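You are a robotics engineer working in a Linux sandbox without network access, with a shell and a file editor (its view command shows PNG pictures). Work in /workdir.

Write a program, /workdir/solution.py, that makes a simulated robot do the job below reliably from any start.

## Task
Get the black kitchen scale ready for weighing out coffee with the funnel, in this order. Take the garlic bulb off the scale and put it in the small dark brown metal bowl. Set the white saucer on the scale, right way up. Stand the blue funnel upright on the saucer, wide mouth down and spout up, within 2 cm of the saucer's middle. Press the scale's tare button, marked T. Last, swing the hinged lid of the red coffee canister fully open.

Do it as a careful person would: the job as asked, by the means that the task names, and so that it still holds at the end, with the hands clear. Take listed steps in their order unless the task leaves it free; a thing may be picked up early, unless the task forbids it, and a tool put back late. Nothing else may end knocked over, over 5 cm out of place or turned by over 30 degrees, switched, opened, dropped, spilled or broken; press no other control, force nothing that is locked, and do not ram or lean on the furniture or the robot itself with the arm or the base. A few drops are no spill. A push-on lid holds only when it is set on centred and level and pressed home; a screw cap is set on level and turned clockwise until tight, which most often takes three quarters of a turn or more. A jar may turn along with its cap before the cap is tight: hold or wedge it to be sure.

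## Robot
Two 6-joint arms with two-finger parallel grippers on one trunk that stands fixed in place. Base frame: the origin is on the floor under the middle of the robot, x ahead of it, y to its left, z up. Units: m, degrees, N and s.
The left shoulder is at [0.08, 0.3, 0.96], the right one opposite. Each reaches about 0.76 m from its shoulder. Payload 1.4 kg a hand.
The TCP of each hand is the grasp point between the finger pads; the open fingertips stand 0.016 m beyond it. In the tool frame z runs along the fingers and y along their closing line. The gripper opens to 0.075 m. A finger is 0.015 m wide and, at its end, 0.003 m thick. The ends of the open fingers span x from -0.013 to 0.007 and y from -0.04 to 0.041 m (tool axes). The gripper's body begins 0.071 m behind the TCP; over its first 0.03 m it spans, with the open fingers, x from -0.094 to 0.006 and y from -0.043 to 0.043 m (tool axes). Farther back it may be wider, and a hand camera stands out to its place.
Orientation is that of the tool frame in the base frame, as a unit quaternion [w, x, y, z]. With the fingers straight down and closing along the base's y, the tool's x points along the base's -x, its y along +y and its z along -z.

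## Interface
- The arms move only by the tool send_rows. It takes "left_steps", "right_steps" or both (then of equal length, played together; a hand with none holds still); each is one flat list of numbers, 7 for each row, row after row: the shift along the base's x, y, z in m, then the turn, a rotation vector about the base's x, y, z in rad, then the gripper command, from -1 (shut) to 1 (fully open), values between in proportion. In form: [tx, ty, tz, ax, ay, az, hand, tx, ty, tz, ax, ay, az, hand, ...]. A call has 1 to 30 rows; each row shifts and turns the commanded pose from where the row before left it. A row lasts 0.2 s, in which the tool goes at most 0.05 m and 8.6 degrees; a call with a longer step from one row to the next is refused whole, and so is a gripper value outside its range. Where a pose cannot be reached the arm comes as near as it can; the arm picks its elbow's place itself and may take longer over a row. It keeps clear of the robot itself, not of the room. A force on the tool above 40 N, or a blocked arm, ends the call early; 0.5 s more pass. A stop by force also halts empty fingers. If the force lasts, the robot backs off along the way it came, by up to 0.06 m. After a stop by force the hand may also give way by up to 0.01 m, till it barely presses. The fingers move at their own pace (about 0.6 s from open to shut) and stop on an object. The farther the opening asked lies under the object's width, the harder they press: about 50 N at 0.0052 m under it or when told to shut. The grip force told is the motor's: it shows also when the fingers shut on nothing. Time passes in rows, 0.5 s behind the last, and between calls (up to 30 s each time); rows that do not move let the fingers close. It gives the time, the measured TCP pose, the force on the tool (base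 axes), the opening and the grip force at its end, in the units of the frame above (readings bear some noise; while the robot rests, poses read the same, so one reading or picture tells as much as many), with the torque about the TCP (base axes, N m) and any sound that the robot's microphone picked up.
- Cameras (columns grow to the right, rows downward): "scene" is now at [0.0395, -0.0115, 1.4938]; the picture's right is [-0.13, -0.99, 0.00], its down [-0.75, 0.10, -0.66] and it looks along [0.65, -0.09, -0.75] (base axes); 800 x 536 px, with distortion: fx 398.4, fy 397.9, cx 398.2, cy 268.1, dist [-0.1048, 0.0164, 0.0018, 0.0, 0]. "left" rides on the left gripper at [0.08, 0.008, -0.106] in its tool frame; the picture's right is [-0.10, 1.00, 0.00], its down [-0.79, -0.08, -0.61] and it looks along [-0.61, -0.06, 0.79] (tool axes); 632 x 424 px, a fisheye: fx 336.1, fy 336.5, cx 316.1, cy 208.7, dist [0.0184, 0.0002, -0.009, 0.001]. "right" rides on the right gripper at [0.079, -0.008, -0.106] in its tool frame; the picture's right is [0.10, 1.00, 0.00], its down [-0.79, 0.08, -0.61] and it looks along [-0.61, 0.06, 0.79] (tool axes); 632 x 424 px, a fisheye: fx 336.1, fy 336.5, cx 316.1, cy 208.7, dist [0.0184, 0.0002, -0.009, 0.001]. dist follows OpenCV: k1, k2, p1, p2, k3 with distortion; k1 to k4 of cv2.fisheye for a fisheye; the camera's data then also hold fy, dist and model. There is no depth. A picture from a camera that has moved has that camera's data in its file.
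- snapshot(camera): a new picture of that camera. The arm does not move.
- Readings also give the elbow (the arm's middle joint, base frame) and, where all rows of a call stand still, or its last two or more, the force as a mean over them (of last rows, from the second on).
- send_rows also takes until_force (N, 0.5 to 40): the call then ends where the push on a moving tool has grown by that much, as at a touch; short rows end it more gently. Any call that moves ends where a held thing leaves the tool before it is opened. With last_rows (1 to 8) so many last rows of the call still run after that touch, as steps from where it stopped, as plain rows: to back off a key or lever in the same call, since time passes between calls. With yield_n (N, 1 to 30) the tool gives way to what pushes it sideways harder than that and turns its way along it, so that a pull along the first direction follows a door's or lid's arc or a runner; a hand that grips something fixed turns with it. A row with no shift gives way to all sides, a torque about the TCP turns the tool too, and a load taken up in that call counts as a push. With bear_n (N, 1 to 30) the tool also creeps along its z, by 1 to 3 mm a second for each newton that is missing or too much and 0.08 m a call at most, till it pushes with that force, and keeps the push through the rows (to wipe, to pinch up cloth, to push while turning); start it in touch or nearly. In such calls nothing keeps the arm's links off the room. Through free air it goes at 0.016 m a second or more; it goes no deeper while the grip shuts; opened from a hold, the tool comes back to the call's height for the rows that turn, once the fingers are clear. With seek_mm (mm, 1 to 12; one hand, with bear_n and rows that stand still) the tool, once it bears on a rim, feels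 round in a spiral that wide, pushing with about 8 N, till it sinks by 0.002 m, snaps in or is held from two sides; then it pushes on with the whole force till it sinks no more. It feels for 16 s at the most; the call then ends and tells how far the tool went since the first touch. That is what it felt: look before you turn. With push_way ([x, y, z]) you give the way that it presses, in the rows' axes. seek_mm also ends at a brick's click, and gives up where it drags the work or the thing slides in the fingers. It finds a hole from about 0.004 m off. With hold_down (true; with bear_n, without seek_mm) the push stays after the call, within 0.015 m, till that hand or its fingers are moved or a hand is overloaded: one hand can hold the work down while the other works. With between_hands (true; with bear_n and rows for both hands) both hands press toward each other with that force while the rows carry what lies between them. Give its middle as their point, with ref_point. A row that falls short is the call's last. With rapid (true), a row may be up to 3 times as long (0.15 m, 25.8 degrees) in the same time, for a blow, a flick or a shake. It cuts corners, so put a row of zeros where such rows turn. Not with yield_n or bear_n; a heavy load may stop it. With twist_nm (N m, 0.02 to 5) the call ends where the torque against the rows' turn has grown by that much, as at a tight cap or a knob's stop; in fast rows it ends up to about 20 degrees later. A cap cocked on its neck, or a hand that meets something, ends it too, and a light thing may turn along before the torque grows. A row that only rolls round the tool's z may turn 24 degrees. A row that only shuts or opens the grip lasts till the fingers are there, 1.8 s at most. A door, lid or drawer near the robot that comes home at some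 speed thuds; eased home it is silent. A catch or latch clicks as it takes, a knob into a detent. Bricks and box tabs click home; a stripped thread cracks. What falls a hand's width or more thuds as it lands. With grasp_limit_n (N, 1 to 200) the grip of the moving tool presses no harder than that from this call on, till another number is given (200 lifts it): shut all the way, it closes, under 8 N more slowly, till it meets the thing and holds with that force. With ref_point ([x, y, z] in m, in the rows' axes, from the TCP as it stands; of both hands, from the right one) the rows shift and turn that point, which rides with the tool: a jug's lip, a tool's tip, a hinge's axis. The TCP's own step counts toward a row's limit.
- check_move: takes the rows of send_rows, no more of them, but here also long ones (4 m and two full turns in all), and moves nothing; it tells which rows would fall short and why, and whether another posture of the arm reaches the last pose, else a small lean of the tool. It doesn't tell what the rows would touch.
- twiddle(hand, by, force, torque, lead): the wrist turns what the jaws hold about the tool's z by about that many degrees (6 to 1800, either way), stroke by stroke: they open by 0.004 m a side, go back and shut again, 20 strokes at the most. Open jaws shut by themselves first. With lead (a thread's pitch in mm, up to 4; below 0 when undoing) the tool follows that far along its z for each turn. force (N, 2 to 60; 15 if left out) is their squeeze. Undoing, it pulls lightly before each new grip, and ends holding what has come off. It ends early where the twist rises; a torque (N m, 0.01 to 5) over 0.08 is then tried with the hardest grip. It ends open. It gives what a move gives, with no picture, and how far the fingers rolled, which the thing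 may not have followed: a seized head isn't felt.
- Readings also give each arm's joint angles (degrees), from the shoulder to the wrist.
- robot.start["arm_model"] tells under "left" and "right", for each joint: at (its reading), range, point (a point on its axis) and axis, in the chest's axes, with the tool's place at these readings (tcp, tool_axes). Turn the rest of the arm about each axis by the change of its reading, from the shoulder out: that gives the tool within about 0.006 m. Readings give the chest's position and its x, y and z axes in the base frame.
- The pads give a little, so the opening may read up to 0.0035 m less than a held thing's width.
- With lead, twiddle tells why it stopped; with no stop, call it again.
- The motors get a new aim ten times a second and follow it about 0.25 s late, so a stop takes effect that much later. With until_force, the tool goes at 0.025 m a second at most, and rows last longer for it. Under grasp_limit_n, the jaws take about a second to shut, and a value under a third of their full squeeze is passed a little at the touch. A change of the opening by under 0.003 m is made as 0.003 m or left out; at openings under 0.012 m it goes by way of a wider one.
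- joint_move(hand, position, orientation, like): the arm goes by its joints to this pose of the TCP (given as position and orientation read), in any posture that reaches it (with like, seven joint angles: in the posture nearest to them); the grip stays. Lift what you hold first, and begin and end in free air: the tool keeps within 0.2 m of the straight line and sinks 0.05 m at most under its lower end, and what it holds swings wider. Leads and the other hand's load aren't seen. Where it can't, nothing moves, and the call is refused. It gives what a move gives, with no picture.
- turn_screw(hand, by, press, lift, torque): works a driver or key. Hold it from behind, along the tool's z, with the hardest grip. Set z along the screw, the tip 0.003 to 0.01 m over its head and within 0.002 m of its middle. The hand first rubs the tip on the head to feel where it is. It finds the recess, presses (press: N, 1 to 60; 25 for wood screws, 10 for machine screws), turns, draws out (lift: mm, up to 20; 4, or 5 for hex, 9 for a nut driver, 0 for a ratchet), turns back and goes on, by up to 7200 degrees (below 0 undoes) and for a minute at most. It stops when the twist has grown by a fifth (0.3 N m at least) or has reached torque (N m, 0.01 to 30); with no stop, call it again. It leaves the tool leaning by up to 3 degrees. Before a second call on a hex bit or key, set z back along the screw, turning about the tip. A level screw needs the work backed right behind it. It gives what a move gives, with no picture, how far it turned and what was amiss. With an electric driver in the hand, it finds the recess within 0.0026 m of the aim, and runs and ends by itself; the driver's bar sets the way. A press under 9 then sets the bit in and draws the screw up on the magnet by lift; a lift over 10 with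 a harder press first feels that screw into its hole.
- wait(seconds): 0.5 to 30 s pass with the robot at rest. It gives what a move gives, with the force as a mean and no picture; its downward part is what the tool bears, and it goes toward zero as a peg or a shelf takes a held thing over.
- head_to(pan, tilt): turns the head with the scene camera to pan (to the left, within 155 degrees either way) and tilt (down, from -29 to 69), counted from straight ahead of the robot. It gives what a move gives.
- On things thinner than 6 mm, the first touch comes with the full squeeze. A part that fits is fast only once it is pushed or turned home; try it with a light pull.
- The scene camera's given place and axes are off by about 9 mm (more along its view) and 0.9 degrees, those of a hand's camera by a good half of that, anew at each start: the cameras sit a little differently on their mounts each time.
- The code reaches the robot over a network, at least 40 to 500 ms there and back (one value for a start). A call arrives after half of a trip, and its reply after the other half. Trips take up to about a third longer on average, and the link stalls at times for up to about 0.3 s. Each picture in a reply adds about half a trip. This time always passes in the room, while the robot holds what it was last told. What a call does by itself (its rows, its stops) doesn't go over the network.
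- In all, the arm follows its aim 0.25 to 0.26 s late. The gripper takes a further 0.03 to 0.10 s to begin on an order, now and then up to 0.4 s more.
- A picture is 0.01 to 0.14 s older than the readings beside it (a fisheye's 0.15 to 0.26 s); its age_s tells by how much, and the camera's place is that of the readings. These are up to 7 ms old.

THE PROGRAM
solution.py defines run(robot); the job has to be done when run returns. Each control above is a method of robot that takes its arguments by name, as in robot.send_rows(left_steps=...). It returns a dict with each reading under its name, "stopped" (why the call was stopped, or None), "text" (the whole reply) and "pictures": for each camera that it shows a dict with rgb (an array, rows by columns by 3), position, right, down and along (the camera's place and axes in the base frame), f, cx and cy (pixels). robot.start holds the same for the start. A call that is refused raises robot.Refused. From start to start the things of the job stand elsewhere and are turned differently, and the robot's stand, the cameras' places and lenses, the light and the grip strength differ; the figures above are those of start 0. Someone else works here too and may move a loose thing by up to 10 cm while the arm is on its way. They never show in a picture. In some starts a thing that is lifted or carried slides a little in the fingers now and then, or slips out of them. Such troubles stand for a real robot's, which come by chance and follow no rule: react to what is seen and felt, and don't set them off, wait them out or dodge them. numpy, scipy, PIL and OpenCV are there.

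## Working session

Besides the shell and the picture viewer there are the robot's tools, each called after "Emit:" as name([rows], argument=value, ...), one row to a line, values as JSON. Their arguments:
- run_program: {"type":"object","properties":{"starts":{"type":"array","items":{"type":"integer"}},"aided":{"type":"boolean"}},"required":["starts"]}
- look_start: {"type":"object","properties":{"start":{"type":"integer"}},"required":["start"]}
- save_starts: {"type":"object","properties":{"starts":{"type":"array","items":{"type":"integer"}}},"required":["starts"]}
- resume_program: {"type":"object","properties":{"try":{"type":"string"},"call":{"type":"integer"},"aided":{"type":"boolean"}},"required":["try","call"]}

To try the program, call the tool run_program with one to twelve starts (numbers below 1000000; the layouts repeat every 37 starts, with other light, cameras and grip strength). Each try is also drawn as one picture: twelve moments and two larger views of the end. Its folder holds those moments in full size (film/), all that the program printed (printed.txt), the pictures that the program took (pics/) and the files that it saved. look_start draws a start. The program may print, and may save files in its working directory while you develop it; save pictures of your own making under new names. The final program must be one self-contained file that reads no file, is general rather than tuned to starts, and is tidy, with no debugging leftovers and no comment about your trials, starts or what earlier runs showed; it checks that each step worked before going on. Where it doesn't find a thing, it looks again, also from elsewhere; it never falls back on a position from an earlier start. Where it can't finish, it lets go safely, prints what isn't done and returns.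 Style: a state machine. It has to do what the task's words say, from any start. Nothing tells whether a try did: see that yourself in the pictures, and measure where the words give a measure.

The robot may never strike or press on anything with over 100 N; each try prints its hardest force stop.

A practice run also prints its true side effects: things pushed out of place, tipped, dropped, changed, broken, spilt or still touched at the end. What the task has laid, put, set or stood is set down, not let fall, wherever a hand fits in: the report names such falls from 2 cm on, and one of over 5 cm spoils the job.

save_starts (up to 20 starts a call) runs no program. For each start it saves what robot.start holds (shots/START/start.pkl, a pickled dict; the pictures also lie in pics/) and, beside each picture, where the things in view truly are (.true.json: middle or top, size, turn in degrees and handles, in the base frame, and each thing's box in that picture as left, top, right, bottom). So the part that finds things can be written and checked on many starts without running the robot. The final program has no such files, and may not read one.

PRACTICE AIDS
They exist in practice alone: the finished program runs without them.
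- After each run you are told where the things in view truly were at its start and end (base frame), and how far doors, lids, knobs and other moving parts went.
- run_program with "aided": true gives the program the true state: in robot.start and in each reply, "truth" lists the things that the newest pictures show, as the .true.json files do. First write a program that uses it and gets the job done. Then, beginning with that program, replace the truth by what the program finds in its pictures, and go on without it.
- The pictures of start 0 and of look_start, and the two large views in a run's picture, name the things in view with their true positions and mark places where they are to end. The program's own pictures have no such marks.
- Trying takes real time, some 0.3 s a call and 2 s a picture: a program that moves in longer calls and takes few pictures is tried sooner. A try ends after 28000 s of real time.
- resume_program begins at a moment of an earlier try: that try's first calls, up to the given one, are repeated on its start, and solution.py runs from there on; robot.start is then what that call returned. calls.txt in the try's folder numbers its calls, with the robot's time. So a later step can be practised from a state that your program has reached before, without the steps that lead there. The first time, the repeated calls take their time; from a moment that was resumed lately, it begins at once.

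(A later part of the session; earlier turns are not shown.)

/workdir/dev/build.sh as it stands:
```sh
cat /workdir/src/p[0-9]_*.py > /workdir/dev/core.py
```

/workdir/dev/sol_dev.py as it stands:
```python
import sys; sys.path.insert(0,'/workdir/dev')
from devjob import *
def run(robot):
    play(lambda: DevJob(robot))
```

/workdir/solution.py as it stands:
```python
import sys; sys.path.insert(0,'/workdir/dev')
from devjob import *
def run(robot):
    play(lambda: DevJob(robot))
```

```bash
cd /workdir && cat src/p3_world.py src/p4_motion.py
```

```text
# ---------------------------------------------------------------- arms

class Chain:
    """An arm's joints, from the robot's own model."""

    MOVING = [0, 1, 3, 4, 5, 6]

    def __init__(self, start, side):
        model = start["arm_model"][side]
        chest = Pose(start["chest position"], np.array(start["chest axes"], float).T)
        self.at = np.array(model["at"])[self.MOVING] * DEG
        self.limits = np.array(model["range"])[self.MOVING] * DEG
        self.points = chest(np.array(model["point"])[self.MOVING])
        self.axes = unit(np.array(model["axis"], float)[self.MOVING] @ chest.R.T)
        self.tool = chest @ Pose(model["tcp"], np.array(model["tool_axes"], float).T)
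        knuckle = box(*[(-0.036, 0.036)] * 3)
        self.links = {i: Solid(np.vstack([self.points[i] + knuckle, self.points[i + 1] + knuckle]))
                      for i in (1, 2, 3)}

    def frames(self, angles):
        """How the link behind each joint has moved from the model's posture."""
        frames = [Pose()]
        for point, axis, change in zip(self.points, self.axes, angles - self.at):
            R = turn(axis * change)
            frames.append(frames[-1] @ Pose(point - R @ point, R))
        return frames[1:]

    def forward(self, angles):
        """The tool's pose, the joints' places, and the tool's twist per turn of each joint."""
        frames = self.frames(angles)
        points = np.array([frame(point) for frame, point in zip(frames, self.points)])
        axes = np.array([frame.R @ axis for frame, axis in zip(frames, self.axes)])
        tool = frames[-1] @ self.tool
        return tool, points, np.vstack([np.cross(axes, tool.p - points).T, axes.T])

    def solve(self, goal, angles):
        """Joint angles for a pose, searched from the given ones, and the distance left."""
        weight = np.array([1, 1, 1, 0.2, 0.2, 0.2])
        low, high = self.limits[:, 0] + 2 * DEG, self.limits[:, 1] - 2 * DEG
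        low[2] = STRAIGHTEST_ELBOW
        for _ in range(25):
            tool, _, jacobian = self.forward(angles)
            miss = tool.step_to(goal) * weight
            if np.linalg.norm(miss) < 3e-4:
                break
            jacobian = jacobian * weight[:, None]
            change = jacobian.T @ np.linalg.solve(jacobian @ jacobian.T + 5e-5 * np.eye(6), miss)
            angles = np.clip(angles + change / max(1, abs(change).max() / 0.4), low, high)
        return angles, np.linalg.norm(miss)

    def error_modes(self, angles):
        """The tool's twist per unit of: joint offsets, sag, foot offset, hand offset, play."""
        tool, points, jacobian = self.forward(angles)
        masses = [(1, 1.4, points[1:3].mean(0)), (2, 1.0, points[2:4].mean(0)),
                  (4, 0.8, points[4]), (5, 0.7, (points[5] + tool.p) / 2)]
        load = [sum(jacobian[3:, j] @ np.cross(at - points[j], -9.8 * mass * UP)
                    for last, mass, at in masses if last >= j) for j in range(6)]
        foot = np.eye(6)
        foot[:3, 3:] = np.cross(np.eye(3), tool.p - points[0]).T
        return np.hstack([jacobian, jacobian * load, foot, np.kron(np.eye(2), tool.R), np.eye(6)])


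def spread(shift, degrees):
    return np.r_[np.broadcast_to(shift, 3), np.broadcast_to(degrees, 3) * DEG]


STRAIGHTEST_ELBOW = 12 * DEG
ARM_SPREAD = np.r_[np.full(6, 2.5 * DEG), np.array([0, 0.15, 0.25, 0.6, 0.6, 0.6]) * DEG,
                   spread(0.012, 0.8), spread(0.002, 0.5)]
PLAY_SPREAD = spread(0.0012, 0.25)


# ---------------------------------------------------------------- what is known

class World:
    """The filter: poses of the things, errors of the arms and of the cameras."""

    def __init__(self, start):
        self.chains = {side: Chain(start, side) for side in SIDES}
        sizes = {name: 6 for name in [*SHAPES, "scene camera"]}
        for side in SIDES:
            sizes.update({side: len(ARM_SPREAD), side + " play": 6, side + " camera": 6})
        ends = np.cumsum(list(sizes.values()))
        self.slots = {name: slice(end - n, end) for (name, n), end in zip(sizes.items(), ends)}
        self.x, self.P = np.zeros(ends[-1]), np.zeros((ends[-1], ends[-1]))
        self.forget("scene camera", spread([0.005, 0.005, 0.012], 0.6))
        for side in SIDES:
            self.forget(side, ARM_SPREAD)
            self.forget(side + " play", PLAY_SPREAD)
            self.forget(side + " camera", spread([0.003, 0.003, 0.007], 0.35))
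        self.places = {}
        self.readings = start
        self.pictured_at = {side: self.angles(side) for side in SIDES}
        self.mounts = {side: self.told_tool(side).inverse() @ camera_pose(start["pictures"][side])
                       for side in SIDES}

    def angles(self, side):
        return np.array(self.readings[side + "_joint angles"])[Chain.MOVING] * DEG

    def opening(self, side):
        return self.readings[side + "_grip_width"]

    def told_tool(self, side):
        w, x, y, z = self.readings[side + "_orientation"]
        return Pose(self.readings[side + "_position"], Rotation.from_quat([x, y, z, w]).as_matrix())

    def error_jacobian(self, side, angles):
        J = np.zeros((6, len(self.x)))
        both = np.r_[self.slots[side], self.slots[side + " play"]]
        J[:, both] = self.chains[side].error_modes(angles)
        return J

    def tool(self, side):
        """Where a tool truly is."""
        J = self.error_jacobian(side, self.angles(side))
        pose = self.told_tool(side).stepped(J @ self.x)
        return Pose(pose.p, pose.R, J)

    def command_for(self, side, goal, angles):
        """The pose to be read when the tool is truly at `goal`, its joints, and the miss."""
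        for _ in range(2):
            told = goal.stepped(-self.error_jacobian(side, angles) @ self.x)
            before = angles
            angles, miss = self.chains[side].solve(told, angles)
            if abs(angles - before).max() < 3 * DEG:
                break
        return told, angles, miss

    def forget(self, slot, sigma):
        s = self.slots[slot]
        self.x[s], self.P[s, :], self.P[:, s] = 0, 0, 0
        self.loosen(slot, sigma)

    def loosen(self, slot, sigma):
        s = self.slots[slot]
        self.P[s, s] += np.diag(np.square(sigma))

    def put(self, name, pose, sigma, parent=None):
        """Take a thing to be at a pose: in the room, in a hand or on another thing."""
        self.places[name] = (parent, pose)
        self.forget(name, sigma)

    def drop(self, name):
        self.places.pop(name, None)

    def corrected(self, parent, rest, slot):
        s = self.slots[slot]
        pose = parent @ rest.stepped(self.x[s])
        pose.J = np.zeros((6, len(self.x))) if pose.J is None else pose.J
        pose.J[:, s] += np.kron(np.eye(2), parent.R)
        return pose

    def pose(self, name):
        parent, rest = self.places[name]
        frame = self.tool(parent) if parent in SIDES else self.pose(parent) if parent else Pose()
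        return self.corrected(frame, rest, name)

    def held_by(self, side):
        return next((name for name, (parent, _) in self.places.items() if parent == side), None)

    def camera(self, picture):
        told, side = picture.told, picture.camera
        if side in SIDES:
            told = self.tool(side) @ (self.told_tool(side).inverse() @ told)
        return self.corrected(told, Pose(), side + " camera")

    def hand(self, side, opening):
        """A hand's bodies: (name, parts, pose in the tool's axes)."""
        camera = self.mounts[side] @ Pose().stepped(self.x[self.slots[side + " camera"]])
        fingers = [(f"{side} finger {sign}", parts, Pose([0, sign * opening / 2, 0]))
                   for sign, parts in FINGERS.items()]
        return fingers + [(side, PALM, Pose()), (side + " camera", CAMERA_STALK, Pose()),
                          (side + " camera", CAMERA_CASE, camera)]

    def bodies(self, picture):
        """All that may show in a picture: (name, parts, pose)."""
        found = [(name, SHAPES[name], self.pose(name)) for name in self.places]
        for side in SIDES:
            tool, chain = self.tool(side), self.chains[side]
            found += [(name, parts, tool @ pose)
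                      for name, parts, pose in self.hand(side, self.opening(side))
                      if name != picture.camera + " camera"]
            if side != picture.camera:
                frames = chain.frames(self.angles(side))
                found += [(side, [link], frames[i]) for i, link in chain.links.items()]
        return found

    def traces(self, picture, names):
        camera, bodies = self.camera(picture), self.bodies(picture)
        blockers = blockers_among(bodies)
        return {name: traces_of(WHOLE.get(name, name), parts, pose, picture, camera, blockers)
                for name, parts, pose in bodies if name in names}

    def colours(self, picture, name, marking):
        """The colours at the points of a marking on a thing, or None if some are hidden."""
        trace = Trace(name, marking, self.pose(name), picture, self.camera(picture),
                      blockers_among(self.bodies(picture)))
        return picture.colours(trace.pixels) if len(trace.pixels) == len(marking.points) else None

    def fit(self, picture, names, shifts):
        """Refine the state by the edges of the named bodies. Gives, for those in view, the
        share of their edge points that fit and the number of these points."""
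        prior, P = self.x.copy(), self.P
        for round_, shrink in enumerate((1, 0.7, 0.45, 0.3, 0.15, 0.05, 0)):
            info, pull, shares = np.zeros_like(P), np.zeros_like(prior), {}
            for name, traces in self.traces(picture, names).items():
                fitting = []
                for trace in traces:
                    reach = max(min(2.5 * trace.doubt(self.P), 16 if shifts else 24) * shrink,
                                2.5, 2.5 * trace.sigma.mean())
                    shift = shifts.get(name, np.zeros(2)) * (round_ == 0)
                    off, found = picture.find_edges(trace.part.cue, trace.pixels + shift,
                                                    trace.normals, reach)
                    inner = trace.pixels + shift + trace.normals * (off[:, None] - 3.5)
                    found &= picture.has_colour(name, inner[found])
                    weight = found / (1 + (off / np.maximum(1.5 * trace.sigma, reach / 4)) ** 2)
                    weight /= (trace.sigma ** 2 + (reach / 8) ** 2) * max(1, len(off) / 12)
                    off = off + trace.normals @ shift
                    info += trace.rows.T @ (trace.rows * weight[:, None])
                    pull += trace.rows.T @ (weight * (off + trace.rows @ (self.x - prior)))
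                    fitting.extend(found & (abs(off) < np.maximum(1.5, 2.2 * trace.sigma)))
                if len(fitting) >= 10:
                    shares[name] = (np.mean(fitting), len(fitting))
            P = np.linalg.solve(np.eye(len(prior)) + self.P @ info, self.P)
            self.x = prior + P @ pull
        self.P = (P + P.T) / 2
        return shares

    def shifts(self, picture, names):
        """For the bodies whose place in the picture is vague: where they fit, the best first."""
        found = []
        for name, traces in self.traces(picture, names).items():
            doubt = max((trace.doubt(self.P) for trace in traces), default=0)
            if doubt > 6 and sum(len(trace.pixels) for trace in traces) >= 20:
                shift, fit = picture.best_shift(traces, int(min(3 * doubt, 70)))
                found.append((fit, name, shift))
        return {name: shift for fit, name, shift in sorted(found, reverse=True) if fit > 0.45}

    def check(self, picture, names):
        """Fit the bodies together, leaving out one after another those that are not there."""
        names, shifts = set(names), self.shifts(picture, names)
        before, verdict = (self.x.copy(), self.P), {}
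        while names:
            shares = self.fit(picture, names, shifts)
            worst = min(shares, key=shares.get, default=None)
            if worst is not None and shares[worst][0] >= 0.5:
                return {**verdict, **dict.fromkeys(shares, True)}
            self.x, self.P = before[0].copy(), before[1]
            if worst is None:
                break
            names.remove(worst)
            if shares[worst][1] >= 18:
                verdict[worst] = False
        return verdict

    def renew_play(self):
        """The joints' play is a new one once an arm has moved."""
        for side in SIDES:
            angles, s = self.angles(side), self.slots[side + " play"]
            kept = np.exp(-abs(angles - self.pictured_at[side]).max() / (25 * DEG))
            self.pictured_at[side] = angles
            self.x[s] *= kept
            self.P[s, :] *= kept
            self.P[:, s] *= kept
            self.loosen(side + " play", PLAY_SPREAD * np.sqrt(1 - kept ** 2))

    def observe(self, picture, names=None):
        """Learn from a picture. Tells for each thing if it is there: True, False or None.

        While the camera's pose is vague, the clearest things are tried in turn as a first hold.
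        """
        names, side = set(self.places if names is None else names), picture.camera
        self.renew_play()
        if side in SIDES and self.opening(side) > 0.06 and not self.held_by(side):
            self.check(picture, {f"{side} finger {sign}" for sign in FINGERS})
        before, outcomes = (self.x, self.P), []
        for first in [{name} for name in self.shifts(picture, names)][:3] or [set()]:
            self.x, self.P = before[0].copy(), before[1].copy()
            verdict = {**self.check(picture, first), **self.check(picture, names - first)}
            outcomes.append((verdict, self.x, self.P))
            if all(verdict.values()):
                break
        verdict, self.x, self.P = max(outcomes, key=lambda outcome: sum(outcome[0].values()))
        return {name: verdict.get(name) for name in self.places}

    def lid_angle(self):
        return turn_vector(self.pose("canister").R.T @ self.pose("lid").R)[1]

    def put_lid(self, angle, degrees):
        pose = Pose(HINGE, turn([0, angle, 0]))
        self.put("lid", pose, spread(0, [0, degrees, 0]), "canister")

    def ground(self, name, foot):
        """The heights of what lies under a thing's foot at this place."""
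        points = foot + circle(FOOT_RADII[name], 0.0, n=12)
        heights = np.full(len(points), COUNTER)
        if name in ("garlic", "saucer", "funnel") and "scale" in self.places:
            local = self.pose("scale").local(points)
            heights[np.all(2 * abs(local[:, :2]) < SCALE_SIZE[:2], 1)] += PAN[2]
        if name == "funnel" and "saucer" in self.places:
            saucer = self.pose("saucer").p
            heights[apart(points, saucer) < SAUCER_RADIUS] = saucer[2] + SAUCER_WELL
        return heights

    def guesses(self, picture, name, R):
        """The lines of sight to a thing's middle along which its outline fits, best first."""
        camera, parts = self.camera(picture), SHAPES[name]
        still, found = np.zeros((6, len(self.x))), []
        for spot in itertools.product(*(np.arange(a, b + 0.01, 0.08) for a, b in WORK_AREA)):
            pose = Pose([*spot, COUNTER], R, still)
            own = [(name, part, pose) for part in parts if isinstance(part, Solid)]
            traces = traces_of(name, parts, pose, picture, camera, own)
            middle = camera.local(pose(parts[0].middle))
            if sum(len(t.pixels) for t in traces) < 15 or middle[2] < 0.15:
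                continue
            shift, fit = picture.best_shift(traces, int(0.05 * picture.focal[0] / middle[2]))
            found.append((fit, camera.R @ picture.ray(picture.pixels(middle) + shift)))
        found.sort(key=lambda guess: -guess[0])
        return [ray for i, (fit, ray) in enumerate(found) if fit > 0.5 and ray[2] < -0.1
                and all(np.linalg.norm(ray - better) > 0.025 for _, better in found[:i])]

    def search(self, picture, name):
        """Look all over a picture for a thing, and tell whether it was found."""
        eye, middle = self.camera(picture).p, SHAPES[name][0].middle
        former = self.places.get(name), self.x.copy(), self.P.copy()
        for yaw in (0, 16, -16) if name == "scale" else (0,):
            R = turn(yaw * DEG * UP)
            for ray in self.guesses(picture, name, R)[:6]:
                for height in COUNTER + np.array([PAN[2] + SAUCER_WELL, PAN[2], SAUCER_WELL, 0]):
                    foot = eye + ray * (height + middle[2] - eye[2]) / ray[2] - middle
                    under = self.ground(name, foot)
                    if under.max() > height - 0.003:
                        break
                foot[2] = under.mean()
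                flat = np.ptp(under) == 0 and (name != "funnel" or foot[2] < COUNTER + 0.001)
                rise, lean = (0.001, 0.3) if flat else (0.006, 0 if name == "garlic" else 6)
                sigma = spread([0.02, 0.02, rise], [lean, lean, YAW_DOUBTS.get(name, 0)])
                self.put(name, Pose(foot, R), sigma)
                if self.observe(picture, {name})[name]:
                    return True
        self.places[name], self.x, self.P = former
        if former[0] is None:
            del self.places[name]
        return False

    def search_lid(self, picture):
        """Try the lid at all its angles, and tell whether one of them fits."""
        fits = {}
        for angle in np.linspace(0, LID_OPEN, 15):
            self.put_lid(angle, 0)
            traces = self.traces(picture, {"lid"})["lid"]
            if traces:
                fits[angle] = picture.best_shift(traces, 0)[1] * sum(len(t.pixels) for t in traces)
        angle = max(fits, key=fits.get, default=0.0)
        self.put_lid(*((angle, 5) if angle > 10 * DEG else (0.0, 0)))
        return bool(self.observe(picture, {"canister", "lid"})["lid"])


# ---------------------------------------------------------------- moving

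class Setback(Exception):
    """Something did not go as planned; the state machine looks again and goes on from there."""


def between(start, goal, shift, angle):
    """Poses from `start` to `goal`, each at most this shift and angle from the one before."""
    step = start.step_to(goal)
    n = int(max(np.linalg.norm(step[:3]) / shift, np.linalg.norm(step[3:]) / angle)) + 1
    return [start.stepped(step * k / n) for k in range(1, n + 1)]


class Arm:
    """Plans and makes one arm's moves. All poses are true poses of the tool."""

    def __init__(self, side, world, call):
        self.side, self.world, self.call = side, world, call
        self.chain = world.chains[side]
        self.opening = min(world.opening(side), FULL_OPENING)
        self.commanded = world.told_tool(side)
        self.way_out = None

    @property
    def tool(self):
        return self.world.tool(self.side)

    def heading_to(self, point, roll=0.0):
        """The heading at which the wrist is straight when the tool is at this point."""
        x, y = (point - self.chain.points[0])[:2]
        offset = np.linalg.norm(np.cross(self.chain.tool.p - self.chain.points[5],
                                         self.chain.axes[5]))
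        return np.arctan2(y, x) - np.arcsin(np.clip(offset * np.sin(roll) / np.hypot(x, y), -1, 1))

    def posture(self, pose, near, leeway):
        """Joint angles for a pose, or None. With `leeway` 1 they leave room for corrections."""
        if near is None:
            x, y = (pose.p - self.chain.points[0])[:2]
            roll = np.arctan2(-pose.R[2, 1], -pose.R[2, 0]) if pose.R[2, 2] > -0.99 else 0.0
            near = np.array([-np.arctan2(y, x), 0.3, 1.9, 0.0, np.pi / 2, roll])
        _, angles, miss = self.world.command_for(self.side, pose, near)
        _, _, elbow, pitch, yaw, _ = angles / DEG
        easy = (10 + 19 * leeway < elbow < 172 - 9 * leeway and abs(pitch) < 88 - 6 * leeway
                and abs(yaw - 90) < 75 - 20 * leeway)
        return angles if miss < 0.001 and easy else None

    def clearance(self, poses, opening, spare=(), near=None, leeway=0):
        """How far the arm and what it holds keep off the counter and the things at each of the
        poses. None if one of them is out of reach."""
        world, held = self.world, self.world.held_by(self.side)
        bodies = [(parts, pose) for _, parts, pose in world.hand(self.side, opening)]
        if held and held not in spare:
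            bodies.append((SHAPES[held], self.tool.inverse() @ world.pose(held)))
        skin = np.vstack([pose(part.skin) for parts, pose in bodies for part in parts
                          if isinstance(part, Solid)])
        obstacles = [(SHAPES[name], world.pose(name)) for name in world.places
                     if WHOLE.get(name, name) not in (held, *spare)]
        gaps = []
        for pose in poses:
            near = self.posture(pose, near, leeway)
            if near is None:
                return None
            forearm = self.chain.frames(near)[2](self.chain.links[2].skin)
            points = np.vstack([pose(skin), forearm])
            gaps.append(min([points[:, 2].min() - COUNTER]
                            + [part.gap(place.local(points)) for parts, place in obstacles
                               for part in parts if isinstance(part, Solid)]))
        return np.array(gaps)

    def fits(self, poses, opening, spare=(), margin=0.002, leeway=1):
        gaps = self.clearance(poses, opening, spare, leeway=leeway)
        return gaps is not None and gaps.min() > margin

    def route(self, goal, margin):
        """The shortest of some detours to a pose that keeps clear of everything."""
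        start = self.tool
        back = [unit((self.chain.points[0] - pose.p) * [1, 1, 0]) for pose in (start, goal)]
        middle = start.stepped(start.step_to(goal) / 2)
        across = unit(np.cross(goal.p - start.p, UP))
        ways = []
        for up in (0.0, 0.02, 0.04, 0.07, 0.11, 0.16):
            ways += [[middle.shifted(up * UP + aside * across)]
                     for aside in (0.0, 0.03, -0.03, 0.06, -0.06)]
            ways += [[start.shifted(up * UP + away * back[0]),
                      goal.shifted(up * UP + away * back[1])] for away in (0.0, 0.05, 0.1)]

        def cost(way):
            corners = np.array([pose.p for pose in (start, *way, goal)])
            return np.linalg.norm(np.diff(corners, axis=0), axis=1).sum() + corners[:, 2].max()

        best, best_way = -np.inf, None
        for way in sorted(ways, key=cost):
            corners = [start, *way, goal]
            poses = [pose for a, b in zip(corners, corners[1:])
                     for pose in between(a, b, 0.025, 10 * DEG)]
            gaps = self.clearance(poses, self.opening, near=self.world.angles(self.side))
            if gaps is None:
                continue
            to_end = np.array([min(np.linalg.norm(pose.p - end.p) for end in (start, goal))
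                               for pose in poses])
            spare = (gaps - np.minimum(margin, 0.25 * to_end)).min()
            if spare > 0:
                return corners[1:]
            if spare > best:
                best, best_way = spare, corners[1:]
        if best < -0.7 * margin:
            raise Setback(f"the {self.side} arm has no free way")
        return best_way

    def send(self, steps, **options):
        """Play steps of the commanded pose, with the opening last asked for."""
        grip = 2 * self.opening / FULL_OPENING - 1
        for first in range(0, len(steps), 30):
            rows = steps[first:first + 30]
            flat = [float(number) for step in rows for number in (*step, grip)]
            reply = self.call("send_rows", **{self.side + "_steps": flat}, **options)
            if reply["stopped"]:
                self.commanded = self.world.told_tool(self.side)
                raise Setback(f"the {self.side} arm was stopped: {reply['stopped']}")
            for step in rows:
                self.commanded = self.commanded.stepped(step)
        return reply

    def glide(self, *goals, pace=0.03, relax=False):
        """Go through poses in straight lines. The command keeps its lead over the soft arm,
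        which makes up for friction and load; with `relax` it gives that lead up."""
        at = self.commanded if relax else self.world.told_tool(self.side)
        angles, steps = self.world.angles(self.side), []
        for goal in goals:
            told, angles, _ = self.world.command_for(self.side, goal, angles)
            for pose in between(at, told, pace, 7 * DEG):
                steps.append(at.step_to(pose))
                at = pose
        return self.send(steps + [np.zeros(6)])

    def lead(self):
        return self.commanded.p - self.world.told_tool(self.side).p

    def miss(self, goal):
        step = self.tool.step_to(goal)
        return max(np.linalg.norm(step[:3]), 0.06 * np.linalg.norm(step[3:]))

    def settle(self, goal, tolerance=0.0017, pace=0.01):
        """Go to a pose and correct what the joints' friction leaves over."""
        for _ in range(4):
            if self.miss(goal) < tolerance or np.linalg.norm(self.lead()) > 0.025:
                break
            self.glide(goal, pace=pace)

    def travel(self, goal, pace=0.03, margin=0.015):
        self.glide(*self.route(goal, margin), pace=pace, relax=not self.world.held_by(self.side))

    def ease(self):
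        """Stop pushing."""
        if np.linalg.norm(self.lead()) > 0.012:
            self.glide(self.tool, pace=0.01, relax=True)

    def withdraw(self, shift=None):
        """Back out of where the fingers have reached in."""
        shift, self.way_out = self.way_out if shift is None else shift, None
        if shift is not None:
            self.glide(self.tool.shifted(shift), pace=0.01, relax=True)

    def grip(self, opening, force=200):
        self.opening = float(np.clip(opening, 0, FULL_OPENING))
        self.send([np.zeros(6)] * 2, grasp_limit_n=force)

    def park(self):
        foot = self.chain.points[0]
        rest = Pose([foot[0] + 0.17, foot[1], COUNTER + 0.15], attitude(0, 22 * DEG))
        tool = self.tool
        if tool.p[2] < COUNTER:
            self.glide(Pose([*tool.p[:2] - [0.01, 0], COUNTER + 0.09], tool.R), rest)
        elif self.miss(rest) > 0.03:
            self.travel(rest)
        if self.opening < FULL_OPENING:
            self.grip(FULL_OPENING)
```

```bash
cd /workdir && sed -n 1,290p src/p5_job.py
```

```text
# ---------------------------------------------------------------- planning

SWINGS = np.array([0, 10, -10, 20, -20, 32, -32]) * DEG


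def garlic_grasp(R):
    return Pose(0.015 * UP - R @ [0.0, 0.0, 0.007], R)


def funnel_grasp(R):
    return Pose(0.099 * UP - R @ [-0.003, 0.0, 0.002], R)


def saucer_grasp(R):
    """One finger over the saucer's rim and one under it."""
    lower_tip = R @ [0.0, -np.sign(R[2, 1]) * (GRIPS["saucer"].opening / 2 + 0.003), 0.016]
    return Pose(-0.054 * level(R[:, 2]) + 0.0035 * UP - lower_tip, R)


def canister_grasp(R):
    """The canister is as wide as the hand opens: the fingertips go just to its middle."""
    return Pose(0.046 * UP - R @ UPPER_TIP, R)


def tab_grasp(R, angle=0.0):
    """The lid's tab pinched by its sides, in the canister's axes."""
    tab = HINGE + turn([0, angle, 0]) @ [-0.087, 0.0, 0.0]
    return Pose(tab - 0.005 * UP - R @ UPPER_TIP, R)


class Grip(collections.namedtuple("Grip", "sides grasp tilts rolls slope opening widths force")):
    """How a thing is taken. `widths` bound the opening of a hand that holds it."""

    def back(self, R):
        """The direction from which the hand comes, and in which it backs off."""
        return unit(-R[:, 2] * [1, 1, self.slope])


GRIPS = {
    "garlic": Grip(("right", "left"), garlic_grasp, (25, 30, 35, 40, 44, 47, 50, 53, 56), (0,), 1,
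                   opening=FULL_OPENING, widths=(0.025, 0.06), force=14),
    "saucer": Grip(("left", "right"), saucer_grasp, (58, 53, 48), (90, -90), 0.6,
                   opening=0.03, widths=(0.001, 0.012), force=40),
    "funnel": Grip(("right", "left"), funnel_grasp, (45, 50, 55, 60, 65, 70, 75), (0,), 1,
                   opening=0.05, widths=(0.008, 0.022), force=14),
    "canister": Grip(SIDES, canister_grasp, (63, 67, 58), (0,), 0.22,
                     opening=FULL_OPENING, widths=(0.07, 0.08), force=40),
    "lid": Grip(("left",), tab_grasp, (46, 52, 58), (0,), 1,
                opening=0.046, widths=(0.018, 0.028), force=50),
}
# The headings, counted from the tab's line, at which the canister seats between the fingers.
CANISTER_HEADINGS = {"left": 22.5 * DEG, "right": 112.5 * DEG}

# Where each thing is set down. Garlic that only the left arm reaches is first drawn nearer.
Errand = collections.namedtuple("Errand", "name support spot hover")
ERRANDS = {
    "garlic": [Errand("garlic", "bowl", 0.014 * UP, 0.065 * UP),
               Errand("garlic", "scale", PAN + [-0.035, -0.04, 0.001], 0.02 * UP)],
    "saucer": [Errand("saucer", "scale", PAN - 0.001 * UP, 0.02 * UP)],
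    "funnel": [Errand("funnel", "saucer", SAUCER_WELL * UP, 0.02 * UP)],
}


def needed(plan, complaint):
    if plan is None:
        raise Setback(complaint)
    return plan


class Planner:
    """Chooses hands and attitudes that are in reach and keep clear of the things."""

    def __init__(self, world, arms):
        self.world, self.arms = world, arms

    @staticmethod
    def attitudes(arm, point, tilts, rolls=(0,)):
        """Tool attitudes for working at a point, the most comfortable first."""
        ranks = itertools.product(range(len(SWINGS)), range(len(tilts)), range(len(rolls)))
        for i, j, k in sorted(ranks, key=lambda rank: np.dot(rank, [1.1, 1, 0.5])):
            roll = rolls[k] * DEG
            yield attitude(arm.heading_to(point, roll) + SWINGS[i], tilts[j] * DEG, roll)

    def target(self, errand):
        return self.world.pose(errand.support)(errand.spot)

    def setting(self, errand, held, R):
        """The tool's pose at which the thing, held as given, just rests on its target."""
        thing, part = Pose(R=R) @ held, SHAPES[errand.name][0]
        middle = thing(part.middle) if errand.name == "garlic" else thing.p
        return Pose(self.target(errand) - np.r_[middle[:2], thing(part.points)[:, 2].min()], R)

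    def setting_attitude(self, arm, errand, held, R, opening, leeway):
        """An attitude for setting down, as level as can be, what is held so; or None."""
        target, spare = self.target(errand), [errand.name]
        if errand.support == "bowl":
            options = self.attitudes(arm, target, (22, 27, 32, 37))
            spare.append("bowl")
        else:
            righting = np.cross((R @ held.R)[:, 2], UP)
            levelled = [turn(share * righting) @ R for share in (1, 0.6, 0.3, 0)]
            options = (turn((arm.heading_to(target, roll_of(S)) + swing - heading_of(S)) * UP) @ S
                       for S in levelled for swing in SWINGS)
        for option in options:
            pose = self.setting(errand, held, option)
            if arm.fits([pose, pose.shifted(errand.hover)], opening, spare, 0.003 * leeway, leeway):
                return option
        return None

    def errand(self, name):
        """An errand for a thing, the arm that does it and its grasp of the thing; or None."""
        grip, thing = GRIPS[name], self.world.pose(name)
        for errand, side in itertools.product(ERRANDS[name], grip.sides):
            arm = self.arms[side]
            if errand.support == "bowl" and apart(self.target(errand), arm.chain.points[0]) > 0.63:
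                continue
            for R in self.attitudes(arm, thing.p, grip.tilts, grip.rolls):
                grasp = grip.grasp(R)
                pose = thing @ grasp
                poses = [pose, pose.shifted(0.03 * UP), pose.shifted(0.07 * grip.back(R))]
                if arm.fits(poses, grip.opening, [name]) and self.setting_attitude(
                        arm, errand, grasp.inverse(), R, 0.015, leeway=1) is not None:
                    return errand, arm, grasp
        return None

    def canister_hold(self, side, name, *places, leeway=0.3):
        """A grasp of the canister, or of its lid, that works at all these places; or None."""
        grip = GRIPS[name]
        heading = CANISTER_HEADINGS[side] if name == "canister" else 0.0
        for tilt in grip.tilts:
            grasp = grip.grasp(attitude(heading, tilt * DEG))
            ways = [[pose, pose.shifted(0.07 * grip.back(pose.R))]
                    for pose in (place @ grasp for place in places)]
            if all(self.arms[side].fits(way, grip.opening, ["canister"], 0.005 + 0.003 * leeway,
                                        leeway) for way in ways):
                return grasp
        return None

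    def both_reach(self, place, leeway=0.3):
        return all(self.canister_hold(side, name, place, leeway=leeway)
                   for side, name in (("right", "canister"), ("left", "lid")))

    def meeting_place(self):
        """A place beside the scale where both hands can work on the canister; or None."""
        scale, now = self.world.pose("scale"), self.world.pose("canister")
        for x, yaw in itertools.product((-0.09, -0.105, -0.12), (-50, -60, -40)):
            place = Pose(scale([x, 0.16, 0.0]), turn(yaw * DEG * UP))
            if self.both_reach(place, 1) and self.canister_hold("left", "canister", now, place):
                return place
        return None


# ---------------------------------------------------------------- looking

class Watch:
    """Makes all calls to the robot, keeps the readings and looks for the things."""

    VIEWS = (("scene", 0, 50), ("scene", 22, 48), ("scene", -22, 48), ("left",), ("right",))

    def __init__(self, robot, world):
        self.robot, self.world = robot, world
        self.at_rest, self.doubted = True, {}
        self.garlic_in_bowl, self.display_is_zero = False, None

    def call(self, control, **arguments):
        try:
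            reply = getattr(self.robot, control)(**arguments)
        except self.robot.Refused as refusal:
            raise Setback(f"{control} was refused: {refusal}") from refusal
        self.world.readings = {**self.world.readings, **reply}
        self.at_rest = control in ("wait", "snapshot")
        return reply

    def picture(self, camera):
        if not self.at_rest:
            self.call("wait", seconds=0.5)
        return Picture(camera, self.call("snapshot", camera=camera)["pictures"][camera])

    def look(self, camera):
        return self.world.observe(self.picture(camera))

    def confirm(self, camera, name):
        """Look again, and give up the move if a thing has gone from its place. Where the same
        place was doubted before and the thing was then found there, it counts as in place."""
        first = self.look(camera)[name]
        second = first or self.look("scene")[name]
        place = self.world.pose(name).p
        again = np.linalg.norm(place - self.doubted.get(name, np.inf)) < 0.008
        if not second and False in (first, second) and not again:
            self.doubted[name] = place
            raise Setback(f"the {name} is not where it was")

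    def follow(self, side, name):
        """Find a held thing between the fingers, where it may have slid."""
        picture = self.picture(side)
        for shift, degrees in ((0.002, 3), (0.006, 8), (0.012, 15)):
            self.world.loosen(name, spread(shift, 0 if name == "garlic" else degrees))
            if self.world.observe(picture)[name] is not False:
                return
        self.look("scene")

    def look_into_bowl(self, picture):
        """The bowl is dark inside, so the garlic shows in it as a pale patch."""
        colours = self.world.colours(picture, "bowl", BOWL_MOUTH)
        if colours is not None:
            red, green, blue = colours.T
            if np.mean((green > 80) & (blue > 0.75 * red)) > 0.035:
                self.garlic_in_bowl = True
                self.world.drop("garlic")

    def read_display(self, picture):
        """Its text is centred, so blank ends mean a weight of one digit."""
        colours = self.world.colours(picture, "scale", DISPLAY_LINE)
        if colours is not None:
            line = colours[:, 1].reshape(4, -1).mean(0)
            self.display_is_zero = min(*line[:3], *line[-3:]) > 0.8 * colours[:, 1].max()

    def survey(self, held):
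        """Find all things but the held one, in view after view. Gives those not found."""
        world, self.display_is_zero = self.world, None
        wanted = [name for name in THINGS if name != held]
        lost = {name for name in wanted if name not in world.places}
        for camera, *head in self.VIEWS:
            if head:
                self.call("head_to", pan=head[0], tilt=head[1])
            picture = self.picture(camera)
            verdict = world.observe(picture)
            lost |= {name for name in wanted if verdict.get(name) is False}
            for name in list(wanted):
                if name == "garlic" and not verdict.get(name) and "bowl" not in wanted:
                    self.look_into_bowl(picture)
                if (verdict.get(name) or name == "garlic" and self.garlic_in_bowl
                        or name in lost and world.search(picture, name)):
                    wanted.remove(name)
            if "canister" in world.places and "lid" not in world.places:
                world.put_lid(0.0, 0)
            if verdict.get("lid") is False and world.lid_angle() > 60 * DEG:
                world.search_lid(picture)
            if "scale" not in wanted and head and self.display_is_zero is None:
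                self.read_display(picture)
            if not wanted:
                break
        return [name for name in wanted if name in lost]


# ---------------------------------------------------------------- the job

class Job:
    """The state machine. Each state is a method that returns the next state.

    survey -> the first step that is not done -> survey ... -> finish
    A setback in any state leads through recover back to survey.
    """

    TRIES_PER_STEP, SETBACKS = 6, 14

    def __init__(self, robot):
        self.world = World(robot.start)
        self.watch = Watch(robot, self.world)
        self.arms = {side: Arm(side, self.world, self.watch.call) for side in SIDES}
        self.planner = Planner(self.world, self.arms)
        self.steps = [
            ("the garlic in the bowl", lambda: self.watch.garlic_in_bowl,
             functools.partial(self.pick, "garlic")),
            ("the saucer on the scale", lambda: self.rests("saucer", 0.02, 5),
             functools.partial(self.pick, "saucer")),
            ("the funnel on the saucer", lambda: self.rests("funnel", 0.009, 7),
             functools.partial(self.pick, "funnel")),
            ("the scale tared", self.tared, self.tare),
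            ("the lid's catch undone", self.unlatched, self.unlatch),
            ("the canister back in its place", self.canister_at_home, self.return_canister),
            ("the lid fully open", self.lid_open, self.swing_lid),
        ]
        self.undone, self.tries = self.steps, collections.Counter()
        self.errand = self.carrier = self.taken_at = self.canister_home = None
        self.clicked = False

    def run(self):
        state, setbacks = self.survey, 0
        while state:
            try:
                state = state()
            except Setback as setback:
                print(f"Setback: {setback}.")
                setbacks += 1
                state = self.recover if setbacks <= self.SETBACKS else self.finish

    # ---- what holds
```

```bash
cd /workdir && sed -n 290,570p src/p5_job.py; cat dev/devjob.py
```

```text
    # ---- what holds

    def holds(self, arm, name):
        low, high = GRIPS[name].widths
        return arm.opening == 0 and low < self.world.opening(arm.side) < high

    def rests(self, name, within, degrees):
        pose, target = self.world.pose(name), self.planner.target(ERRANDS[name][0])
        return apart(pose.p, target) < within and pose.lean() < degrees * DEG

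    def tared(self):
        return self.clicked and self.watch.display_is_zero in (True, None)

    def unlatched(self):
        return self.world.lid_angle() > 14 * DEG

    def lid_open(self):
        return self.world.lid_angle() > LID_OPEN - 4 * DEG

    def canister_at_home(self):
        now = self.world.pose("canister")
        step = now.step_to(self.canister_home or now)
        return np.linalg.norm(step[:3]) < 0.025 and np.linalg.norm(step[3:]) < 15 * DEG

    # ---- parts of steps

    def reach(self, arm, name, goal, back, opening, stops=(0.075, 0.05, 0.025, 0, 0)):
        """Come up to `goal()`, a pose at a thing, with a look and a correction at each stop."""
        self.watch.look(arm.side)
        arm.opening = opening
        arm.travel(goal().shifted(stops[0] * back))
        for distance in stops[1:]:
            self.watch.confirm(arm.side, name)
            arm.way_out = (stops[0] - distance) * back
            arm.settle(goal().shifted(distance * back))

    def close_on(self, arm, name, force=None):
        arm.grip(0, force or GRIPS[name].force)
        if not self.holds(arm, name):
            raise Setback(f"the {arm.side} hand has missed the {name}")

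    def let_go(self, arm, name):
        """Open the hand where the thing has come to rest, and back off."""
        world, grip, R = self.world, GRIPS[name], arm.tool.R
        rest = Pose(world.pose(name).p)
        rest.p[2] = world.ground(name, rest.p).max()
        arm.grip(world.opening(arm.side) + 0.012)
        world.put(name, rest, spread([0.005, 0.005, 0.002], [2, 2, 0]))
        self.carrier = None
        if name == "garlic":
            arm.way_out = 0.07 * UP
        else:
            arm.opening, arm.way_out = grip.opening, 0.06 * grip.back(R)
            arm.glide(rest @ grip.grasp(R), pace=0.004, relax=True)
        arm.withdraw()

    def clasp_canister(self, arm, *later_places):
        """Slide the open fingers on until the canister gives way, then close, gently first."""
        world = self.world
        grasp = needed(self.planner.canister_hold(arm.side, "canister", world.pose("canister"),
                                                  *later_places),
                       f"the {arm.side} arm cannot take the canister")

        def goal():
            return world.pose("canister") @ grasp

        back = GRIPS["canister"].back(goal().R)
        world.loosen("canister", spread([0.002, 0.002, 0], [0, 0, 3]))
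        self.reach(arm, "canister", goal, back, FULL_OPENING, (0.08, 0.06, 0.022, 0.021))
        arm.way_out = 0.075 * back
        arm.glide(goal().shifted(-0.004 * level(back)), pace=0.003)
        world.loosen("canister", spread([0.008, 0.008, 0], [0, 0, 5]))
        self.close_on(arm, "canister", force=6)
        self.close_on(arm, "canister")
        self.watch.look(arm.side)

    def release_canister(self, arm):
        world = self.world
        if world.held_by(arm.side):
            self.watch.follow(arm.side, "canister")
            now = world.pose("canister")
            rest = Pose([*now.p[:2], COUNTER], turn(now.yaw() * UP))
            world.put("canister", rest, spread([0.004, 0.004, 0.001], [0.3, 0.3, 3]))
            if self.holds(arm, "canister"):
                arm.settle(rest.shifted(-0.001 * UP) @ now.inverse() @ arm.tool, pace=0.005)
        arm.grip(FULL_OPENING)
        arm.withdraw(0.075 * GRIPS["canister"].back(arm.tool.R))
        world.loosen("canister", spread([0.008, 0.008, 0], [0, 0, 5]))
        self.watch.look(arm.side)

    def carry_canister(self, place):
        world, arm = self.world, self.arms["left"]
        self.clasp_canister(arm, place)
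        held = arm.tool.inverse() @ world.pose("canister")
        world.put("canister", held, spread(0.002, 2), "left")
        arm.travel((place @ held.inverse()).shifted(0.008 * UP), pace=0.012, margin=0.006)
        self.release_canister(arm)

    def pull_apart(self, lifter, holder):
        """Lift the tab and press the canister down, harder step by step, till the lid comes."""
        pinch, hold = lifter.tool, holder.tool
        for _ in range(16):
            for _ in range(3):
                if holder.lead()[2] > -lifter.lead()[2] - 0.025:
                    holder.glide(hold.shifted(-0.012 * UP), pace=0.005)
            lifter.glide(Pose([*pinch.p[:2], lifter.tool.p[2] + 0.01], pinch.R), pace=0.004)
            if (lifter.tool.p - pinch.p - holder.tool.p + hold.p)[2] > 0.026:
                return
        raise Setback("the lid's catch does not give")

    # ---- the states

    def survey(self):
        for arm in self.arms.values():
            if arm is self.carrier:
                arm.travel(self.taken_at, pace=0.02)
            else:
                arm.park()
        missing = self.watch.survey(self.errand.name if self.carrier else None)
        if missing:
            raise Setback("not found: " + ", ".join(missing))
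        if self.carrier:
            return self.set_down
        self.undone = list(itertools.dropwhile(lambda step: step[1](), self.steps))
        if not self.undone:
            return self.finish
        words, _, state = self.undone[0]
        self.tries[words] += 1
        return state if self.tries[words] <= self.TRIES_PER_STEP else self.finish

    def pick(self, name):
        world, grip = self.world, GRIPS[name]
        self.errand, arm, grasp = needed(self.planner.errand(name), f"no arm can take the {name}")
        self.clicked = False
        self.reach(arm, name, lambda: world.pose(name) @ grasp, grip.back(grasp.R), grip.opening)
        held = arm.tool.inverse() @ world.pose(name)
        self.close_on(arm, name)
        world.put(name, held, spread(0.003, 0 if name == "garlic" else 4), arm.side)
        self.carrier, self.taken_at = arm, arm.tool.shifted(0.03 * UP)
        self.watch.follow(arm.side, name)
        arm.glide(self.taken_at, pace=0.01)
        return self.set_down

    def set_down(self):
        world, planner, arm, errand = self.world, self.planner, self.carrier, self.errand
        name = errand.name

        def setting():
            self.watch.follow(arm.side, name)
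            if not self.holds(arm, name):
                raise Setback(f"the {name} has slipped out")
            held = arm.tool.inverse() @ world.pose(name)
            R = planner.setting_attitude(arm, errand, held, arm.tool.R,
                                         world.opening(arm.side) + 0.012, leeway=0)
            return planner.setting(errand, held, needed(R, f"the {name} cannot be set down"))

        arm.travel(setting().shifted(errand.hover), pace=0.02)
        self.watch.confirm(arm.side, errand.support)
        arm.settle(setting().shifted(errand.hover / 2))
        arm.settle(setting(), pace=0.006)
        self.let_go(arm, name)
        picture = self.watch.picture(arm.side)
        if errand.support == "bowl":
            self.watch.look_into_bowl(picture)
        world.observe(picture)
        return self.survey

    def tare(self):
        world, arm = self.world, self.arms["right"]

        def on_button(R):
            return Pose(world.pose("scale")(TARE) - R @ LOWER_TIP, R)

        options = self.planner.attitudes(arm, world.pose("scale")(TARE), (25, 30, 35, 40, 45))
        R = needed(next((R for R in options if arm.fits(
            [on_button(R).shifted(z * UP) for z in (0.004, 0.04)], 0)), None),
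            "the tare button is out of reach")
        self.reach(arm, "scale", lambda: on_button(R), UP, 0, (0.05, 0.015, 0.003))
        pressed = on_button(R).shifted(-0.007 * UP)
        sounds = [arm.glide(pressed, pace=0.004).get("heard") for _ in range(4)]
        self.clicked = "click" in str(sounds)
        arm.withdraw()
        return self.survey

    def unlatch(self):
        """The catch is stronger than the canister is heavy, so one hand holds the canister down
        while the other lifts the tab. First the canister is brought to where both reach it."""
        world, left, right = self.world, self.arms["left"], self.arms["right"]
        now, grip = world.pose("canister"), GRIPS["lid"]
        self.canister_home = self.canister_home or Pose(now.p, now.R)
        if not self.planner.both_reach(now):
            self.carry_canister(needed(self.planner.meeting_place(),
                                       "there is no place where both hands reach the canister"))
            return self.survey
        R = self.planner.canister_hold("left", "lid", now).R

        def at_tab(angle=None):
            return world.pose("canister") @ tab_grasp(R, angle or world.lid_angle())

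        self.clasp_canister(right)
        self.reach(left, "canister", at_tab, grip.back(at_tab().R), grip.opening)
        self.close_on(left, "lid")
        self.pull_apart(left, right)
        left.glide(at_tab(32 * DEG), pace=0.01, relax=True)
        right.ease()
        left.settle(at_tab(32 * DEG), tolerance=0.005)
        left.grip(grip.opening)
        left.withdraw()
        world.search_lid(self.watch.picture("left"))
        self.release_canister(right)
        return self.survey

    def return_canister(self):
        self.carry_canister(self.canister_home)
        return self.survey

    def swing_lid(self):
        """Closed fingers go under the lid and push it round its hinge to the stop."""
        world, arm = self.world, self.arms["left"]
        start, end = min(world.lid_angle(), 90 * DEG) - 4 * DEG, LID_OPEN + 5 * DEG

        def under_lid(R, angle):
            point = HINGE + turn([0, angle, 0]) @ [-0.068, 0.0, -0.006]
            return Pose(world.pose("canister")(point) - R @ FINGERTIP, R)

        options = self.planner.attitudes(arm, world.pose("lid").p, (85, 80, 75, 70), (90, -90))
        R = needed(next((R for R in options if arm.fits(
            [under_lid(R, start).shifted(-0.09 * level(R[:, 2])), under_lid(R, start),
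             under_lid(R, end)], 0, ["canister"])), None),
            "the lid is out of reach")
        back = -level(R[:, 2])
        self.reach(arm, "canister", lambda: under_lid(R, start), back, 0, (0.09, 0.045, 0))
        for angle in np.linspace(start, end, int((end - start) / (10 * DEG)) + 2)[1:]:
            arm.glide(under_lid(R, angle), pace=0.006)
        arm.withdraw()
        world.search_lid(self.watch.picture(arm.side))
        return self.survey

    def recover(self):
        """Free the hands, but keep what is still held well."""
        world = self.world
        for arm in self.arms.values():
            name = world.held_by(arm.side)
            if name == "canister":
                self.release_canister(arm)
            elif name and self.holds(arm, name):
                continue
            elif name:
                foot = world.pose(name).p
                foot[2] = world.ground(name, foot).mean()
                world.put(name, Pose(foot), spread([0.02, 0.02, 0.005], [5, 5, 0]))
                self.carrier, arm.way_out = None, 0.06 * GRIPS[name].back(arm.tool.R)
            arm.ease()
            if arm.opening == 0 and world.opening(arm.side) > 0.001:
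                arm.grip(world.opening(arm.side) + 0.02)
            arm.withdraw()
        return self.survey

    def finish(self):
        """End with empty hands, clear of everything, and tell what is left undone."""
        if self.undone:
            with contextlib.suppress(Setback):
                if self.carrier:
                    self.carrier.travel(self.taken_at, pace=0.02)
                    self.carrier.settle(self.taken_at.shifted(-0.03 * UP), pace=0.006)
                    self.let_go(self.carrier, self.errand.name)
            for action in (self.recover, *(arm.park for arm in self.arms.values())):
                with contextlib.suppress(Setback):
                    action()
            print("Not done: " + "; ".join(words for words, _, _ in self.undone) + ".")
        else:
            print("The scale is ready and the canister is open.")


def run(robot):
    Job(robot).run()
import core, pickle, time, traceback, sys, numpy as np
from core import *
from viz import overlay
np.set_printoptions(precision=1,suppress=True,linewidth=190)
N={'canister':'coffee canister','funnel':'funnel','scale':'kitchen scale','saucer':'saucer','bowl':'copper bowl','garlic':'garlic'}
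KEEP=('errand','taken_at','canister_home','clicked')
def desc(p):
    z=p.R[:,2]; return '(%.0f %.0f %.0f)'%tuple(p.p*1000)+' h%.0f t%.0f r%.0f'%(np.arctan2(z[1],z[0])/DEG,np.arccos(-z[2])/DEG,np.arctan2(p.R[2,1],-p.R[2,0])/DEG)
class DevJob(Job):
    def __init__(s,robot):
        s.n=0; s.log=[('start',{},robot.start)]; s.truth={}; s.snaps={}; s.states={}; super().__init__(robot)
        w=s.world; ob=w.observe
        def observe(pic,names=None):
            v=ob(pic,names)
            if names is None: s.report(pic,v)
            return v
        w.observe=observe
        for fn in ('search','search_lid'):
            def wrap(fn=fn,f=getattr(w,fn)):
                def g(pic,*a):
                    t=time.process_time(); r=f(pic,*a); print(' #%d'%s.n,fn,*a,r,'%.1fs'%(time.process_time()-t),s.tell(a[0] if a else 'lid',r) if r else ''); s.snap(); return r
                setattr(w,fn,g)
            wrap()
        def named(words,f):
            def g(): print('==',words,'gib',s.watch.garlic_in_bowl,'zero',s.watch.display_is_zero); return f()
            return g
        s.steps=[(a,b,named(a,c)) for a,b,c in s.steps]
        call=s.watch.call
        def devcall(control,**a):
            s.n+=1; r=call(control,**a); s.log.append((control,a,r))
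            if r.get('truth'):
                t=r['truth']; t=t['things'] if isinstance(t,dict) else t
                s.truth={o['name']:o for o in t}
            if r['stopped']: print(' #%d STOPPED'%s.n,r['stopped'])
            if 'grasp_limit_n' in a: print(' #%d grip'%s.n,*[r[k] for k in r if 'grip' in k])
            if r.get('heard'): print(' #%d heard'%s.n,r['heard'])
            return r
        s.watch.call=devcall
        for a in s.arms.values():
            a.call=devcall
            def wrap(a=a,g=a.glide):
                def glide(*goals,**k):
                    try: return g(*goals,**k)
                    finally:
                        e=a.tool.step_to(goals[-1]); r=w.readings
                        print(' #%d t%.0f %s ->'%(s.n,r['clock'],a.side[0]),desc(goals[-1]),'via%d'%(len(goals)-1) if len(goals)>1 else '','err',(-e[:3]*1000).round(0),'%.1fdeg'%(np.linalg.norm(e[3:])/DEG),'lead',(a.lead()*1000).round(0),'w%.1f'%(1000*w.opening(a.side)))
                a.glide=glide
            wrap()
    def tell(s,n,v):
        w=s.world; p=w.pose(n); out=' %s%s'%(n[:3],{True:'+',False:'X',None:'?'}[v])
        if n=='lid':
            t=s.truth.get('coffee canister lid')
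            return out+'%.0f'%(w.lid_angle()/DEG)+('/%.0f'%t['now'] if t else '')
        t=s.truth.get(N[n])
        if t and v is not None:
            c=np.array(t['centre'][:2])
            if n=='funnel': c=c-0.01*np.array([np.cos(t['yaw']*DEG),np.sin(t['yaw']*DEG)])
            d=(p.p-np.r_[c,t['foot_top_z'][0]]-s.gauge())*1000; out+='(%.0f %.0f %.0f)'%tuple(d)
            if p.lean()>1.5*DEG or t['tilt']>1: out+='L%.0f/%.0f'%(p.lean()/DEG,t['tilt'])
            if n=='canister': out+='y%.0f/%.0f'%(p.yaw()/DEG,t['yaw']+90)
        return out
    def snap(s):
        w=s.world
        s.snaps[s.n]=(w.x.copy(),w.P.copy(),dict(w.places),{k:x for k,x in w.readings.items() if k not in('pictures','truth')})
        s.states[s.n]={k:getattr(s,k,None) for k in KEEP}; s.states[s.n].update(gib=s.watch.garlic_in_bowl,side=s.carrier and s.carrier.side)
    def report(s,pic,v):
        w=s.world
        print(' #%d look %s'%(s.n,pic.camera),''.join(s.tell(n,v.get(n)) for n in w.places if v.get(n) is not None),''.join('F' if x else 'x' for k,x in v.items() if 'finger' in k))
        overlay(w,pic,'o%03d.png'%s.n); s.snap()
    def gauge(s):
        if 'kitchen scale' in s.truth: s.sc=s.truth['kitchen scale']['centre']
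        if 'scale' not in s.world.places or not hasattr(s,'sc'): return 0
        return (s.world.pose('scale').p-s.sc)*[1,1,0]
    def save(s):
        pickle.dump((s.log,s.snaps),open('log.pkl','wb')); pickle.dump(s.states,open('states.pkl','wb'))
def resumed(robot,run,n):
    import glob,os
    d=glob.glob('/workdir/runs/'+run+'*')[0]
    log,snaps=pickle.load(open(d+'/log.pkl','rb'))
    class Rb:
        start=log[0][2]
        def __getattr__(s,k): return getattr(robot,k)
    j=DevJob(Rb()); w=j.world; m=max(k for k in snaps if k<=n)
    x,P,pl,r=snaps[m]; w.x,w.P,w.places=x.copy(),P.copy(),dict(pl)
    for c,a,r in log[1:n+1]: w.readings={**w.readings,**r}
    j.n=n; j.log=log[:n+1]; j.snaps={k:v for k,v in snaps.items() if k<=n}
    if os.path.exists(d+'/states.pkl'):
        j.states={k:v for k,v in pickle.load(open(d+'/states.pkl','rb')).items() if k<=n}
        for k,v in j.states[m].items(): setattr(j,k,v)
        j.watch.garlic_in_bowl=j.gib; j.carrier=j.arms.get(j.side)
    for a in j.arms.values(): a.commanded=w.told_tool(a.side); a.opening=min(w.opening(a.side),.075)
    return j
def play(make):
    sys.stdout=open('debug.txt','w'); j=make()
    try: j.run()
    except Exception: traceback.print_exc(file=sys.stdout)
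    print('END',j.n,w_clock(j)); j.save(); sys.stdout.flush()
def w_clock(j): return j.world.readings['clock']
def can(j):
    c=j.truth.get('coffee canister',{}); l=j.truth.get('coffee canister lid',{})
    return 'can',c.get('centre'),c.get('yaw'),c.get('tilt'),'lid',l.get('now')
```

```bash
cd /workdir && sh dev/build.sh && cp dev/sol_dev.py solution.py && nproc
```

```text
2
```

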